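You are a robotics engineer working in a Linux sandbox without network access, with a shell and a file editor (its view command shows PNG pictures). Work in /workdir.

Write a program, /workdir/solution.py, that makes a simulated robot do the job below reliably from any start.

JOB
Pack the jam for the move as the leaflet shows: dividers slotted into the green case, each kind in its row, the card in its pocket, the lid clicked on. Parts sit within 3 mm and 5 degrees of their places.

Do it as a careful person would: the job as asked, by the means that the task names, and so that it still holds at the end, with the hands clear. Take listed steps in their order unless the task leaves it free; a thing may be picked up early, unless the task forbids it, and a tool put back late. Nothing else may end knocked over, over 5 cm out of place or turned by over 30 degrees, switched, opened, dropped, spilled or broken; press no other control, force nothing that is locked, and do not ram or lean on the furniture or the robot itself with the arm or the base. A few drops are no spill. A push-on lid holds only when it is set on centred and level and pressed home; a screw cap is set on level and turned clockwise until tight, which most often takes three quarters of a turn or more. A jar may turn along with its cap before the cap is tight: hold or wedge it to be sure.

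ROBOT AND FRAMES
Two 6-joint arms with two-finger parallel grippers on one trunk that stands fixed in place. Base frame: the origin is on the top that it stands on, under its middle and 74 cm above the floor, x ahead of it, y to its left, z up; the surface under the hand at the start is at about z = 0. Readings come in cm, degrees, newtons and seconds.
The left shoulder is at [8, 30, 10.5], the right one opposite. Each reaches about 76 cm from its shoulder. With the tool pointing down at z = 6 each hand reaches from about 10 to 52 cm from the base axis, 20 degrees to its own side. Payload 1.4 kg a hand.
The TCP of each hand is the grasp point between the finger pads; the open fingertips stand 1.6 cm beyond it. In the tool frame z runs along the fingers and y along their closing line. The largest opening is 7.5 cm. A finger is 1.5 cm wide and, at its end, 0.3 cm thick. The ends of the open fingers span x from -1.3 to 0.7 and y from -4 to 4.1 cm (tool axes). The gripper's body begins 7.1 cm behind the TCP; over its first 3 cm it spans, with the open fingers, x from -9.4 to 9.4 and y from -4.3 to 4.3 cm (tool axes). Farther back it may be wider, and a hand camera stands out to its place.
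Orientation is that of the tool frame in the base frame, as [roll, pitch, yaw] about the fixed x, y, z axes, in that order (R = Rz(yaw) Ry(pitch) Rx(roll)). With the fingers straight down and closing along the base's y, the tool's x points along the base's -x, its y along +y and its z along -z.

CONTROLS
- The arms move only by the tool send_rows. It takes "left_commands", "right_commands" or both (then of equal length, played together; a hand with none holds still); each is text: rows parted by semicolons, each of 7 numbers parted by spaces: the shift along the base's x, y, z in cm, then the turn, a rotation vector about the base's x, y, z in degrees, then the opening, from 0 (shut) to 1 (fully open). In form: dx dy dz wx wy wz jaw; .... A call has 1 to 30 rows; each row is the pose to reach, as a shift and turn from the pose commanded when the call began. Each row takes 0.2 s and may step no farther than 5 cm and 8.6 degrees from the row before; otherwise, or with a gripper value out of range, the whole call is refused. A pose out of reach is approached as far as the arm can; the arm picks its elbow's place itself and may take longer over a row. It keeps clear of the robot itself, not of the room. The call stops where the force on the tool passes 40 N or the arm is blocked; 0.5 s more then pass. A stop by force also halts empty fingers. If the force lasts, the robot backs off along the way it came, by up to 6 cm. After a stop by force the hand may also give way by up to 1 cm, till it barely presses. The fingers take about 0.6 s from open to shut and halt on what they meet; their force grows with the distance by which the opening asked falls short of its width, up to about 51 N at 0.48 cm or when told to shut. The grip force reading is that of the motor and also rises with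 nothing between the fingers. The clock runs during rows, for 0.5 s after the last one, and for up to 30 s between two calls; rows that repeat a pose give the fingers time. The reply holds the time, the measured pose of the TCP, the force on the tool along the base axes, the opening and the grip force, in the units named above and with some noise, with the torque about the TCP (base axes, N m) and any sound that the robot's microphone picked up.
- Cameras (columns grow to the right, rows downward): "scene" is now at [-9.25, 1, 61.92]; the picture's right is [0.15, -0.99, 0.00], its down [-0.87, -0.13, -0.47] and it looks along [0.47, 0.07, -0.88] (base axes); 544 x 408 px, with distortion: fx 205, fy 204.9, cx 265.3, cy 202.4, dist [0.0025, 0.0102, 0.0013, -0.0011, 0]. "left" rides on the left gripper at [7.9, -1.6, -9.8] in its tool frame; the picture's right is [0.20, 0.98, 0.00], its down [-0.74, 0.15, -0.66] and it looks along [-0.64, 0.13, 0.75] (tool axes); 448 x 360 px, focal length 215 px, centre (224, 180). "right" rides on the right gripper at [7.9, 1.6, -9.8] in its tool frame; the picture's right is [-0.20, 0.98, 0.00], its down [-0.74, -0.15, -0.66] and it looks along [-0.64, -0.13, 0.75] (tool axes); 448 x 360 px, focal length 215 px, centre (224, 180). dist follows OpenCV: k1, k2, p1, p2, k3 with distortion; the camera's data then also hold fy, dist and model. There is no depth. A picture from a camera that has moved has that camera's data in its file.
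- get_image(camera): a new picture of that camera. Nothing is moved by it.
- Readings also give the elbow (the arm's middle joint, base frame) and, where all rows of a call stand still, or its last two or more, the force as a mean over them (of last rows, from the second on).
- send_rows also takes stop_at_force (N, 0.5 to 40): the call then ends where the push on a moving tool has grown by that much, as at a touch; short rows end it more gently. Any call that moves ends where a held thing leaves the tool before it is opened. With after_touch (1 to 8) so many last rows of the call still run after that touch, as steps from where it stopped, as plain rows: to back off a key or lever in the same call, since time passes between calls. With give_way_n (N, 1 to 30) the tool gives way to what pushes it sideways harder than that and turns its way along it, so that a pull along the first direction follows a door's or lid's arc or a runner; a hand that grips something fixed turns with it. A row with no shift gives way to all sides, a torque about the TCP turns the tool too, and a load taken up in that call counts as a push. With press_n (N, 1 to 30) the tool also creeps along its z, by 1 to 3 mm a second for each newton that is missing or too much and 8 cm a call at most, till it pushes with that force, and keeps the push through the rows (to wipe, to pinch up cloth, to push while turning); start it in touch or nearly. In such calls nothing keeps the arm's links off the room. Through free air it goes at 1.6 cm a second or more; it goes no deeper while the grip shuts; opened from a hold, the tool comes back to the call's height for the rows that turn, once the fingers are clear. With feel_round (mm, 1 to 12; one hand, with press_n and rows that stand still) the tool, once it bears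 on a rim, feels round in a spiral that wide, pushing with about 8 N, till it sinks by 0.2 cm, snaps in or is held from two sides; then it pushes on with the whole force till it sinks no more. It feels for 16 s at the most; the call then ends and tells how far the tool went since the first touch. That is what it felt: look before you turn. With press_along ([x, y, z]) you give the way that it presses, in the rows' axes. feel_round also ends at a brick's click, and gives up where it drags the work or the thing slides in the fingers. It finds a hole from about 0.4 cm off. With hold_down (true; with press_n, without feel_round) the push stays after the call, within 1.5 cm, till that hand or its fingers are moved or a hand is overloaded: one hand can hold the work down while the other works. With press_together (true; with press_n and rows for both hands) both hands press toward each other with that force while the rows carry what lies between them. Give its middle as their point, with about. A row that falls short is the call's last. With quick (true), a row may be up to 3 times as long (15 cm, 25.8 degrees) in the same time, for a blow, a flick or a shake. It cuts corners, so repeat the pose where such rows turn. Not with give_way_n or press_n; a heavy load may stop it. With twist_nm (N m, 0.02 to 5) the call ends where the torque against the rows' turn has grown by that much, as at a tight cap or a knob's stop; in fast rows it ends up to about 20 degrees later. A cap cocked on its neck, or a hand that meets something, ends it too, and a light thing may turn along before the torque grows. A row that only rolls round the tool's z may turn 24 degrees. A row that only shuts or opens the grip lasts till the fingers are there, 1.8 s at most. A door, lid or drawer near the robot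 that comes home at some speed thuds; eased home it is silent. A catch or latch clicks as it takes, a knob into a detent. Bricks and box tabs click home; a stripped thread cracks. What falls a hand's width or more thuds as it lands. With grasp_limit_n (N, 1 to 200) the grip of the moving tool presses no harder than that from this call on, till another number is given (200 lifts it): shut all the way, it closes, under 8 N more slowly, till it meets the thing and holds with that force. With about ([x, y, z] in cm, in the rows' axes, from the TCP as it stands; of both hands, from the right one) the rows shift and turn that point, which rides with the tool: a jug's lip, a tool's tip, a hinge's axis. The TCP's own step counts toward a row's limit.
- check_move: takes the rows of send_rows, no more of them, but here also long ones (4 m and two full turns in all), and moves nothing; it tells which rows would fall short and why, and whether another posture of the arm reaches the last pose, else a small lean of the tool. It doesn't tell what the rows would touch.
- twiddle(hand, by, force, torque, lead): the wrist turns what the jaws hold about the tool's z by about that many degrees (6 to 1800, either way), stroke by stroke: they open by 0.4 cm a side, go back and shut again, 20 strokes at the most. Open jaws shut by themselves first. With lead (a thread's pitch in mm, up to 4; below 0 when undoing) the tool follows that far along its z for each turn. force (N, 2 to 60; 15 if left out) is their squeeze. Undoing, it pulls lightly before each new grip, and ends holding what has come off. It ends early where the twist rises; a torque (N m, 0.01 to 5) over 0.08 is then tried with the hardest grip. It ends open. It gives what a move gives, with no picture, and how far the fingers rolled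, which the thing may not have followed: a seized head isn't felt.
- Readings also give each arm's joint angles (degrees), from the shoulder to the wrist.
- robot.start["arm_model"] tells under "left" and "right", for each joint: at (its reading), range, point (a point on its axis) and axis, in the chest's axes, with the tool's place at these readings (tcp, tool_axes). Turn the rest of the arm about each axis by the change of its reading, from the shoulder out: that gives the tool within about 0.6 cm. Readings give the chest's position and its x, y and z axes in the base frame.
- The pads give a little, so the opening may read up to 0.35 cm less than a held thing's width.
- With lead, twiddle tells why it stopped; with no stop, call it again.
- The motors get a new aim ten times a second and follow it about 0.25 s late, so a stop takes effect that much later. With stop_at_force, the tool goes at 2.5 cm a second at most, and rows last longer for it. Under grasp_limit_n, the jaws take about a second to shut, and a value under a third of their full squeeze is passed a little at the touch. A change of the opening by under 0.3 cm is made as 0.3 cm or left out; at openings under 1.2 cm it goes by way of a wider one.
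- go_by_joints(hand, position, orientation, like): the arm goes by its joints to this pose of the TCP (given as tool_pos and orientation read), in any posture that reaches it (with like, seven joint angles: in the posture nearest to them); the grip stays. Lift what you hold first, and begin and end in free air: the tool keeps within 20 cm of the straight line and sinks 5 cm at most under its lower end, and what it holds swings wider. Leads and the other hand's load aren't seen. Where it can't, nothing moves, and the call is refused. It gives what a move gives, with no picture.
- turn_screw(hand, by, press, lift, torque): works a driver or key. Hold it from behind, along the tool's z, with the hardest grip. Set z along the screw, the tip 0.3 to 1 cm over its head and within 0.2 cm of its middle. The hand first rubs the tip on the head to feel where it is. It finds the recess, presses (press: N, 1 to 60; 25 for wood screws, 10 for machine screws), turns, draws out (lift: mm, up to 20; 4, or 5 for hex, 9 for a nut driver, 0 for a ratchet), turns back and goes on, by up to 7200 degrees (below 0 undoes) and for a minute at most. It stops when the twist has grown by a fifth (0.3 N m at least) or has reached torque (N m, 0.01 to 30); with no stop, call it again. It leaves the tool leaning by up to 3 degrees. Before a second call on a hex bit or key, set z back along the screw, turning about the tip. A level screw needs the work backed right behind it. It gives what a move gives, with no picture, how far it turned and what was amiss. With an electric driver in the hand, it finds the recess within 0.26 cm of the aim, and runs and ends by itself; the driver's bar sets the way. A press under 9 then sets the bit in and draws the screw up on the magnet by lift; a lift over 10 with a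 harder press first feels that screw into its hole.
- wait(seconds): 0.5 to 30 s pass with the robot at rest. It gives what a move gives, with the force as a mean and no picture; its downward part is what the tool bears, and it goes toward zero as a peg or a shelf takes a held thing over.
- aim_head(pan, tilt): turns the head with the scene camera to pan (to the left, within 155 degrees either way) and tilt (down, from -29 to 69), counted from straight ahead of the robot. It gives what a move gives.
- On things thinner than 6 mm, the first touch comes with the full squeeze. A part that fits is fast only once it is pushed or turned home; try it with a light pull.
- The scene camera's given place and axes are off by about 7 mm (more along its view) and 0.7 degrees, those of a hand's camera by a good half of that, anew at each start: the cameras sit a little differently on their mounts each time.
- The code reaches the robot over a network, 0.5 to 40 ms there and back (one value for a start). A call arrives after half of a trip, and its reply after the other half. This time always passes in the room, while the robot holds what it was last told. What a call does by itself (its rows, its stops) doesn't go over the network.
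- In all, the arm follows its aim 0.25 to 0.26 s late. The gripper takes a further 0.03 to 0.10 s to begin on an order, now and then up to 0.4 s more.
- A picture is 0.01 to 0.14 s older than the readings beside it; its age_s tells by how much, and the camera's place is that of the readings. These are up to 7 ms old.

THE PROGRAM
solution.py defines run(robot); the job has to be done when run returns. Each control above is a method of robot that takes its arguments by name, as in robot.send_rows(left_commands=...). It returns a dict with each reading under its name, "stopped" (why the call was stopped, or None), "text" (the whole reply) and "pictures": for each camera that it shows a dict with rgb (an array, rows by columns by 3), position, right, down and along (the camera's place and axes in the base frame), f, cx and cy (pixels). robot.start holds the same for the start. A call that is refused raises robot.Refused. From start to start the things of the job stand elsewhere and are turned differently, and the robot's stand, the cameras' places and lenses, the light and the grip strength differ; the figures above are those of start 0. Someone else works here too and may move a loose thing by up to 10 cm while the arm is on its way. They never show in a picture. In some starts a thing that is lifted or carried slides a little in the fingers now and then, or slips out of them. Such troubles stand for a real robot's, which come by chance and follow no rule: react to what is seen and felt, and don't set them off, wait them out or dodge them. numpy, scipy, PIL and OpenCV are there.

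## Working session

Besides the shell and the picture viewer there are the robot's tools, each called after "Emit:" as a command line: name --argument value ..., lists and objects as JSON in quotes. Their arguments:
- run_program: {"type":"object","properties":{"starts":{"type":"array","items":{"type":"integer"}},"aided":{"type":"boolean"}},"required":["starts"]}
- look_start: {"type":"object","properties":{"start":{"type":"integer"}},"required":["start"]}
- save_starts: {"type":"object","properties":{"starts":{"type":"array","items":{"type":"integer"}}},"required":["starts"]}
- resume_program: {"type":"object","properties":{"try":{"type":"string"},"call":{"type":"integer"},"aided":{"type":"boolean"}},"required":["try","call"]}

Start 0 reads:
clock: 0.0
left_tool_pos: [39.67, 29.67, 12.09]
left_orientation: [-179.8, -0.9, 180.0]
left_force: [0.4, -0.5, 0.0]
left_ft_torque: [-0.01, 0.02, 0.03]
left_width: 7.49
left_gripper_force: 0.1
left_joint angles: [0.4, 25.3, 0.0, 74.6, 81.0, 89.8, 0.4]
left_elbow: [19.28, 29.91, 34.39]
right_tool_pos: [39.73, -29.64, 12.55]
right_orientation: [179.8, -0.8, -180.0]
right_force: [1.5, -0.1, 0.6]
right_ft_torque: [0.01, -0.01, -0.01]
right_width: 7.49
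right_gripper_force: 0.1
right_joint angles: [0.4, 25.4, 0.0, 73.4, 82.0, 89.8, 0.4]
right_elbow: [19.31, -29.9, 34.3]
chest position: [-0.0, -0.01, 10.5]
chest axes: [[1.0, 0.0, 0.0], [0.0, 1.0, 0.0], [0.0, 0.0, 1.0]]
head pan, tilt: [8.5, 61.9]
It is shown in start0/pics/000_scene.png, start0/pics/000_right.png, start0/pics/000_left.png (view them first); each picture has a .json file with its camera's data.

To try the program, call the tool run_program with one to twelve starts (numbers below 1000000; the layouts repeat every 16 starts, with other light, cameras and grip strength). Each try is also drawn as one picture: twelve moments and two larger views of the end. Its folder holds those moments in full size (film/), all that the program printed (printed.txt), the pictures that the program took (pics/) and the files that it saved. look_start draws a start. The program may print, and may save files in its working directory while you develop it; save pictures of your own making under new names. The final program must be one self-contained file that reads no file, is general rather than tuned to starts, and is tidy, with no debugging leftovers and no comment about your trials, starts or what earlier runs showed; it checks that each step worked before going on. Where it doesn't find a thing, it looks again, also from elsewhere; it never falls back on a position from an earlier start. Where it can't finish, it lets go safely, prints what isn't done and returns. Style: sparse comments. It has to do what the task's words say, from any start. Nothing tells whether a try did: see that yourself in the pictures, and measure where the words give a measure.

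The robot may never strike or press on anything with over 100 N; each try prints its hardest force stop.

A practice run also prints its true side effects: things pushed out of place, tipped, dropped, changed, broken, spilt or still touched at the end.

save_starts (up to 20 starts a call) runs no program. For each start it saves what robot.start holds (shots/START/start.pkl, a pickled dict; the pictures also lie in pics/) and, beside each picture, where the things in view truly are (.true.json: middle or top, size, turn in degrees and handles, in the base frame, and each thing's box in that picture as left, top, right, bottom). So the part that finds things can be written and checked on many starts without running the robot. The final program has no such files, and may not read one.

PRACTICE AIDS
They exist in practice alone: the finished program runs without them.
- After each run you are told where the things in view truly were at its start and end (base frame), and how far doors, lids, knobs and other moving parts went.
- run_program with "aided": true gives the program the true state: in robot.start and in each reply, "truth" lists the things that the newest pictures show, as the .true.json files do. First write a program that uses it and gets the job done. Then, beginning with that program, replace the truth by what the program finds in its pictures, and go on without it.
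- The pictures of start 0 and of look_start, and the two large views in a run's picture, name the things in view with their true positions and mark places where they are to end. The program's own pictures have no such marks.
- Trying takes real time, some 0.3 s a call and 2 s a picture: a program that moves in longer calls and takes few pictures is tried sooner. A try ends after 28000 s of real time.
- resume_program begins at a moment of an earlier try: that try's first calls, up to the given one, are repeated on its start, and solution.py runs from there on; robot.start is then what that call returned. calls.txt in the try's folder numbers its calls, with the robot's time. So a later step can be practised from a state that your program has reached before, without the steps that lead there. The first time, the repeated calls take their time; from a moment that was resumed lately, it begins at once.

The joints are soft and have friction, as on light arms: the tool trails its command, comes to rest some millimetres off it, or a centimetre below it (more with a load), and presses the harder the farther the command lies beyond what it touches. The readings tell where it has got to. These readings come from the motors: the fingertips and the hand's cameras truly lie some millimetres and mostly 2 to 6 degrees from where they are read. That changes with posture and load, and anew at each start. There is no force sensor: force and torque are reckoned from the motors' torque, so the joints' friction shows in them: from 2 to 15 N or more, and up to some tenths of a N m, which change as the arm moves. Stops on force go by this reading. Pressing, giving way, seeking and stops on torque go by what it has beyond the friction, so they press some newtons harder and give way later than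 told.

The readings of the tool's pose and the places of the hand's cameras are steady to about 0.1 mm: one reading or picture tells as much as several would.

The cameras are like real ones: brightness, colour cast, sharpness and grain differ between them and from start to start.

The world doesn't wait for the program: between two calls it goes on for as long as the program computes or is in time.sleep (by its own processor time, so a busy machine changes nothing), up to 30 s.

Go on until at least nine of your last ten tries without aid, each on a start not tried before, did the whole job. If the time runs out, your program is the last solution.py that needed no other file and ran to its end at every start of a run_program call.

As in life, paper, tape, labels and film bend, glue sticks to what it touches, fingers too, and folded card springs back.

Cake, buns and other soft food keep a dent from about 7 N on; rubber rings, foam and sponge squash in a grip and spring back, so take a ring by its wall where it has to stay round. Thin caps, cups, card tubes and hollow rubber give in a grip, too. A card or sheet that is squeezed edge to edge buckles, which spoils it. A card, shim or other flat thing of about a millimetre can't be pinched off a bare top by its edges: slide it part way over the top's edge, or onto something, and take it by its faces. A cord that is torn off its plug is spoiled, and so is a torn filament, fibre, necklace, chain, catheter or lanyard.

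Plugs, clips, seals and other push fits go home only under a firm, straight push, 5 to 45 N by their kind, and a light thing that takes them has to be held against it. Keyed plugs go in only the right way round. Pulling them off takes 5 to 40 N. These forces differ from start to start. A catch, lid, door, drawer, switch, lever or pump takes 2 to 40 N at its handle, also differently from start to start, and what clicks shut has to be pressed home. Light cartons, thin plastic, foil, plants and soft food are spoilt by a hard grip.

```bash
cd /workdir; ls -laR . | head -50; for f in start0/pics/*.json; do echo $f; cat $f; echo; done; nproc; free -g; python3 -V; pip list 2>/dev/null
```

```text
.:
total 16
drwxr-xr-x  4 agent agent 4096 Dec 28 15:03 .
drwxr-xr-x 22 root  root  4096 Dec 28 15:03 ..
drwxr-xr-x  2 agent agent 4096 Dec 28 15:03 pics
drwxr-xr-x  3 agent agent 4096 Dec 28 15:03 start0

./pics:
total 8
drwxr-xr-x 2 agent agent 4096 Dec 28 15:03 .
drwxr-xr-x 4 agent agent 4096 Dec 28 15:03 ..

./start0:
total 12
drwxr-xr-x 3 agent agent 4096 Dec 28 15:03 .
drwxr-xr-x 4 agent agent 4096 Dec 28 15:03 ..
drwxr-xr-x 2 agent agent 4096 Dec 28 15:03 pics

./start0/pics:
total 748
drwxr-xr-x 2 agent agent   4096 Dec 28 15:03 .
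drwxr-xr-x 3 agent agent   4096 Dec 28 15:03 ..
-rw-r--r-- 1 agent agent    194 Jan  1  1970 000_left.json
-rw-r--r-- 1 agent agent 217555 Jan  1  1970 000_left.png
-rw-r--r-- 1 agent agent    197 Jan  1  1970 000_right.json
-rw-r--r-- 1 agent agent 201557 Jan  1  1970 000_right.png
-rw-r--r-- 1 agent agent    271 Jan  1  1970 000_scene.json
-rw-r--r-- 1 agent agent 315921 Jan  1  1970 000_scene.png
start0/pics/000_left.json
{"position": [32.05, 28.01, 21.92], "right": [-0.2037, 0.979, -0.0008], "down": [0.749, 0.1564, 0.6438], "along": [0.6304, 0.1306, -0.7652], "f": 214.9, "cx": 224.0, "cy": 180.0, "age_s": 0.051}
start0/pics/000_right.json
{"position": [32.05, -28.07, 22.37], "right": [0.2018, 0.9795, 0.0003], "down": [0.7486, -0.1543, 0.6448], "along": [0.6316, -0.1299, -0.7644], "f": 214.9, "cx": 224.0, "cy": 180.0, "age_s": 0.022}
start0/pics/000_scene.json
{"position": [-9.25, 1.0, 61.92], "right": [0.1471, -0.9891, 0.0], "down": [-0.8728, -0.1298, -0.4705], "along": [0.4654, 0.0692, -0.8824], "f": 205.0, "cx": 265.3, "cy": 202.4, "fy": 204.9, "dist": [0.0025, 0.0102, 0.0013, -0.0011, 0], "model": "radial", "age_s": 0.031}
2
               total        used        free      shared  buff/cache   available
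Mem:               3           0           3           0           0           3
Swap:              0           0           0
Python 3.13.15
```

View /workdir/start0/pics/000_scene.png

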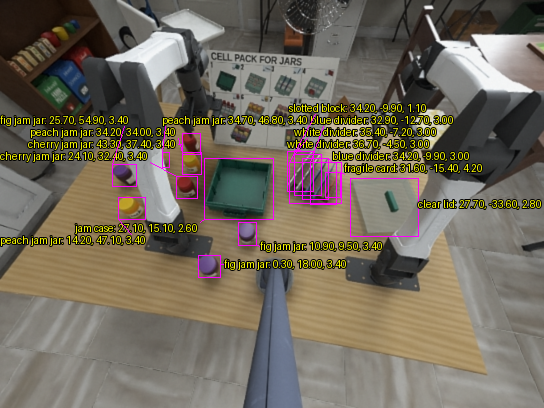

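View /workdir/start0/pics/000_right.png

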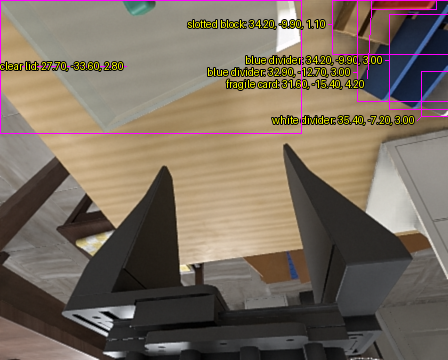

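View /workdir/start0/pics/000_left.png

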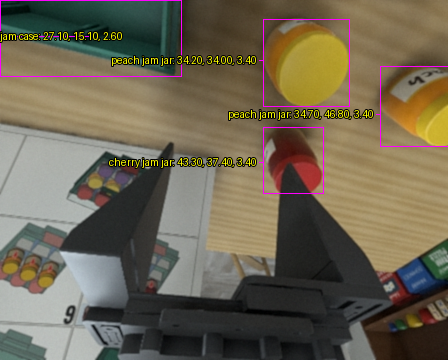

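Emit:
save_starts --starts '[0,1,2,3,4,5,6,7,8,9,10,11,12,13,14,15]'

```text
shots/0: start.pkl, pics/000_scene.true.json, pics/000_right.true.json, pics/000_left.true.json
shots/1: start.pkl, pics/000_scene.true.json, pics/000_right.true.json, pics/000_left.true.json
shots/2: start.pkl, pics/000_scene.true.json, pics/000_right.true.json, pics/000_left.true.json
shots/3: start.pkl, pics/000_scene.true.json, pics/000_right.true.json, pics/000_left.true.json
shots/4: start.pkl, pics/000_scene.true.json, pics/000_right.true.json, pics/000_left.true.json
shots/5: start.pkl, pics/000_scene.true.json, pics/000_right.true.json, pics/000_left.true.json
shots/6: start.pkl, pics/000_scene.true.json, pics/000_right.true.json, pics/000_left.true.json
shots/7: start.pkl, pics/000_scene.true.json, pics/000_right.true.json, pics/000_left.true.json
shots/8: start.pkl, pics/000_scene.true.json, pics/000_right.true.json, pics/000_left.true.json
shots/9: start.pkl, pics/000_scene.true.json, pics/000_right.true.json, pics/000_left.true.json
shots/10: start.pkl, pics/000_scene.true.json, pics/000_right.true.json, pics/000_left.true.json
shots/11: start.pkl, pics/000_scene.true.json, pics/000_right.true.json, pics/000_left.true.json
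shots/12: start.pkl, pics/000_scene.true.json, pics/000_right.true.json, pics/000_left.true.json
shots/13: start.pkl, pics/000_scene.true.json, pics/000_right.true.json, pics/000_left.true.json
shots/14: start.pkl, pics/000_scene.true.json, pics/000_right.true.json, pics/000_left.true.json
shots/15: start.pkl, pics/000_scene.true.json, pics/000_right.true.json, pics/000_left.true.json
```

```bash
cd /workdir; ls -R shots | head -40; cat shots/0/pics/*scene*.true.json; python3 -c "
import cv2, numpy, scipy, PIL; print(cv2.__version__, numpy.__version__, scipy.__version__, PIL.__version__)"; python3 -c "import matplotlib"; which gcc g++ cc
```

```text
shots:
0
1
10
11
12
13
14
15
2
3
4
5
6
7
8
9

shots/0:
pics
start.pkl

shots/0/pics:
000_left.json
000_left.png
000_left.true.json
000_right.json
000_right.png
000_right.true.json
000_scene.json
000_scene.png
000_scene.true.json

shots/1:
pics
start.pkl

shots/1/pics:
000_left.json
000_left.png
{"time_s": 0.0, "things": [{"name": "jam case", "centre": [27.1, 15.1, 2.6], "size": [19.2, 20.4, 5.2], "yaw": -90.0, "tilt": 0, "foot_top_z": [0.0, 5.2], "box": [204, 158, 273, 219]}, {"name": "white divider", "centre": [36.7, -4.5, 3.0], "size": [17.2, 0.3, 4.4], "yaw": 155.0, "tilt": 0, "foot_top_z": [0.8, 5.2], "box": [287, 151, 313, 191]}, {"name": "blue divider", "centre": [34.2, -9.9, 3.0], "size": [17.2, 0.3, 4.4], "yaw": 155.0, "tilt": 0, "foot_top_z": [0.8, 5.2], "box": [302, 158, 328, 199]}, {"name": "white divider", "centre": [35.4, -7.2, 3.0], "size": [17.2, 0.3, 4.4], "yaw": 155.0, "tilt": 0, "foot_top_z": [0.8, 5.2], "box": [294, 154, 321, 195]}, {"name": "blue divider", "centre": [32.9, -12.7, 3.0], "size": [17.2, 0.3, 4.4], "yaw": 155.0, "tilt": 0, "foot_top_z": [0.8, 5.2], "box": [310, 162, 336, 204]}, {"name": "fragile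 card", "centre": [31.6, -15.4, 4.2], "size": [6.4, 0.3, 6.8], "yaw": 155.0, "tilt": 0, "foot_top_z": [0.8, 7.6], "box": [325, 172, 340, 197]}, {"name": "cherry jam jar", "centre": [24.1, 32.4, 3.4], "size": [4.9, 4.9, 6.8], "yaw": -98.0, "tilt": 0, "foot_top_z": [0.0, 6.8], "box": [176, 176, 197, 198]}, {"name": "cherry jam jar", "centre": [43.3, 37.4, 3.4], "size": [4.9, 4.9, 6.8], "yaw": 53.0, "tilt": 0, "foot_top_z": [0.0, 6.8], "box": [182, 133, 200, 154]}, {"name": "peach jam jar", "centre": [34.2, 34.0, 3.4], "size": [4.9, 4.9, 6.8], "yaw": -115.0, "tilt": 0, "foot_top_z": [0.0, 6.8], "box": [182, 152, 201, 174]}, {"name": "peach jam jar", "centre": [14.2, 47.1, 3.4], "size": [4.9, 4.9, 6.8], "yaw": -55.0, "tilt": 0, "foot_top_z": [0.0, 6.8], "box": [118, 197, 145, 219]}, {"name": "peach jam jar", "centre": [34.7, 46.8, 3.4], "size": [4.9, 4.9, 6.8], "yaw": -75.0, "tilt": 0, "foot_top_z": [0.0, 6.8], "box": [162, 152, 169, 167]}, {"name": "fig jam jar", "centre": [0.3, 18.0, 3.4], "size": [4.9, 4.9, 6.8], "yaw": -115.0, "tilt": 0, "foot_top_z": [0.0, 6.8], "box": [198, 255, 220, 277]}, {"name": "fig jam jar", "centre": [25.7, 54.9, 3.4], "size": [4.9, 4.9, 6.8], "yaw": 25.0, "tilt": 0, "foot_top_z": [0.0, 6.8], "box": [112, 164, 136, 186]}, {"name": "fig jam jar", "centre": [10.9, 9.5, 3.4], "size": [4.9, 4.9, 6.8], "yaw": -38.0, "tilt": 0, "foot_top_z": [0.0, 6.8], "box": [238, 222, 256, 245]}, {"name": "clear lid", "centre": [27.7, -33.6, 2.8], "size": [19.2, 19.2, 5.6], "yaw": -169.0, "tilt": 0, "foot_top_z": [0.0, 5.6], "box": [350, 178, 418, 236]}, {"name": "slotted block", "centre": [34.2, -9.9, 1.1], "size": [15.0, 10.0, 2.2], "yaw": -115.0, "tilt": 0, "foot_top_z": [0.0, 2.2], "box": [289, 162, 341, 203]}]}4.12.0 2.3.5 1.16.1 12.3.0Traceback (most recent call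 last):
  File "<string>", line 1, in <module>
    import matplotlib
ModuleNotFoundError: No module named 'matplotlib'
which: no gcc in (/usr/local/sbin:/usr/local/bin:/usr/sbin:/usr/bin:/sbin:/bin)
which: no g++ in (/usr/local/sbin:/usr/local/bin:/usr/sbin:/usr/bin:/sbin:/bin)
which: no cc in (/usr/local/sbin:/usr/local/bin:/usr/sbin:/usr/bin:/sbin:/bin)
```

```bash
cd /workdir; mkdir -p v; cat > t1.py <<'E'
import pickle, json, cv2, numpy as np
s=pickle.load(open('shots/0/start.pkl','rb'))
for k,v in s.items():
    if k=='pictures':
        for c,p in v.items(): print(c,{a:(b if a!='rgb' else b.shape) for a,b in p.items()})
    else: print(k,':',v)
ims=[]
for i in range(16):
    s=pickle.load(open(f'shots/{i}/start.pkl','rb'))
    ims.append(s['pictures']['scene']['rgb'][:,:,::-1])
for j in range(4):
    a=[cv2.resize(x[20:320,60:484],None,fx=2,fy=2,interpolation=cv2.INTER_CUBIC) for x in ims[4*j:4*j+4]]
    cv2.imwrite(f'v/m{j}.png',np.vstack([np.hstack(a[:2]),np.hstack(a[2:])]))
cv2.imwrite('v/leaf.png',cv2.resize(ims[0][40:160,200:350],None,fx=8,fy=8,interpolation=cv2.INTER_CUBIC))
E
python3 t1.py
```

```text
stopped : None
text : clock: 0.0
left_tool_pos: [39.67, 29.67, 12.09]
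left_orientation: [-179.8, -0.9, 180.0]
left_force: [0.4, -0.5, 0.0]
left_ft_torque: [-0.01, 0.02, 0.03]
left_width: 7.49
left_gripper_force: 0.1
left_joint angles: [0.4, 25.3, 0.0, 74.6, 81.0, 89.8, 0.4]
left_elbow: [19.28, 29.91, 34.39]
right_tool_pos: [39.73, -29.64, 12.55]
right_orientation: [179.8, -0.8, -180.0]
right_force: [1.5, -0.1, 0.6]
right_ft_torque: [0.01, -0.01, -0.01]
right_width: 7.49
right_gripper_force: 0.1
right_joint angles: [0.4, 25.4, 0.0, 73.4, 82.0, 89.8, 0.4]
right_elbow: [19.31, -29.9, 34.3]
chest position: [-0.0, -0.01, 10.5]
chest axes: [[1.0, 0.0, 0.0], [0.0, 1.0, 0.0], [0.0, 0.0, 1.0]]
head pan, tilt: [8.5, 61.9]
clock : 0.0
left_tool_pos : [39.67, 29.67, 12.09]
left_orientation : [-179.8, -0.9, 180.0]
left_force : [0.4, -0.5, 0.0]
left_ft_torque : [-0.01, 0.02, 0.03]
left_width : 7.49
left_gripper_force : 0.1
left_joint angles : [0.4, 25.3, 0.0, 74.6, 81.0, 89.8, 0.4]
left_elbow : [19.28, 29.91, 34.39]
right_tool_pos : [39.73, -29.64, 12.55]
right_orientation : [179.8, -0.8, -180.0]
right_force : [1.5, -0.1, 0.6]
right_ft_torque : [0.01, -0.01, -0.01]
right_width : 7.49
right_gripper_force : 0.1
right_joint angles : [0.4, 25.4, 0.0, 73.4, 82.0, 89.8, 0.4]
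right_elbow : [19.31, -29.9, 34.3]
chest position : [-0.0, -0.01, 10.5]
chest axes : [[1.0, 0.0, 0.0], [0.0, 1.0, 0.0], [0.0, 0.0, 1.0]]
head pan, tilt : [8.5, 61.9]
scene {'position': array([-9.25,  1.  , 61.92]), 'right': array([ 0.1471, -0.9891,  0.    ]), 'down': array([-0.8728, -0.1298, -0.4705]), 'along': array([ 0.4654,  0.0692, -0.8824]), 'f': 205.0, 'cx': 265.3, 'cy': 202.4, 'fy': 204.9, 'dist': array([ 0.0025,  0.0102,  0.0013, -0.0011,  0.    ]), 'model': 'radial', 'age_s': 0.031, 'rgb': (408, 544, 3)}
right {'position': array([ 32.05, -28.07,  22.37]), 'right': array([2.018e-01, 9.795e-01, 3.000e-04]), 'down': array([ 0.7486, -0.1543,  0.6448]), 'along': array([ 0.6316, -0.1299, -0.7644]), 'f': 214.9, 'cx': 224.0, 'cy': 180.0, 'age_s': 0.022, 'rgb': (360, 448, 3)}
left {'position': array([32.05, 28.01, 21.92]), 'right': array([-2.037e-01,  9.790e-01, -8.000e-04]), 'down': array([0.749 , 0.1564, 0.6438]), 'along': array([ 0.6304,  0.1306, -0.7652]), 'f': 214.9, 'cx': 224.0, 'cy': 180.0, 'age_s': 0.051, 'rgb': (360, 448, 3)}
arm_model : {'left': {'at': [0.41, 25.27, 0.0, 74.65, 80.97, 89.76, 0.4], 'range': [[-148.0, 173.0], [-88.0, 118.0], [0.0, 0.0], [2.0, 175.0], [-88.0, 88.0], [2.0, 178.0], [-118.0, 118.0]], 'point': [[6.0, 30.0, -4.09], [8.0, 29.98, 0.0], [8.0, 29.98, 0.0], [19.27, 29.9, 23.88], [44.44, 29.72, 25.57], [48.27, 29.7, 18.11], [44.27, 29.71, 14.64]], 'axis': [[0.0, 0.0, -1.0], [0.0071, 1.0, 0.0], [0.0, 0.0, 0.0], [0.0071, 1.0, 0.0], [0.0071, 1.0, 0.0], [0.9999, -0.0071, -0.0155], [0.0155, 0.0041, 0.9999]], 'slides': [False, False, False, False, False, False, False], 'tcp': [39.66, 29.66, 1.61], 'tool_axes': [[-0.9999, 0.0002, 0.0155], [0.0002, 1.0, -0.0041], [-0.0155, -0.0041, -0.9999]]}, 'right': {'at': [0.43, 25.44, 0.0, 73.41, 81.96, 89.78,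 0.42], 'range': [[-148.0, 173.0], [-88.0, 118.0], [0.0, 0.0], [2.0, 175.0], [-88.0, 88.0], [2.0, 178.0], [-118.0, 118.0]], 'point': [[6.0, -30.0, -4.09], [8.0, -29.98, 0.0], [8.0, -29.98, 0.0], [19.34, -29.9, 23.84], [44.47, -29.71, 26.0], [48.32, -29.68, 18.54], [44.32, -29.7, 15.07]], 'axis': [[0.0, 0.0, 1.0], [-0.0076, 1.0, 0.0], [0.0, 0.0, 0.0], [-0.0076, 1.0, 0.0], [-0.0076, 1.0, 0.0], [-0.9999, -0.0076, 0.0143], [-0.0144, 0.0037, -0.9999]], 'slides': [False, False, False, False, False, False, False], 'tcp': [39.73, -29.65, 2.03], 'tool_axes': [[-0.9999, -0.0003, 0.0144], [-0.0002, 1.0, 0.0037], [-0.0144, 0.0037, -0.9999]]}}
```

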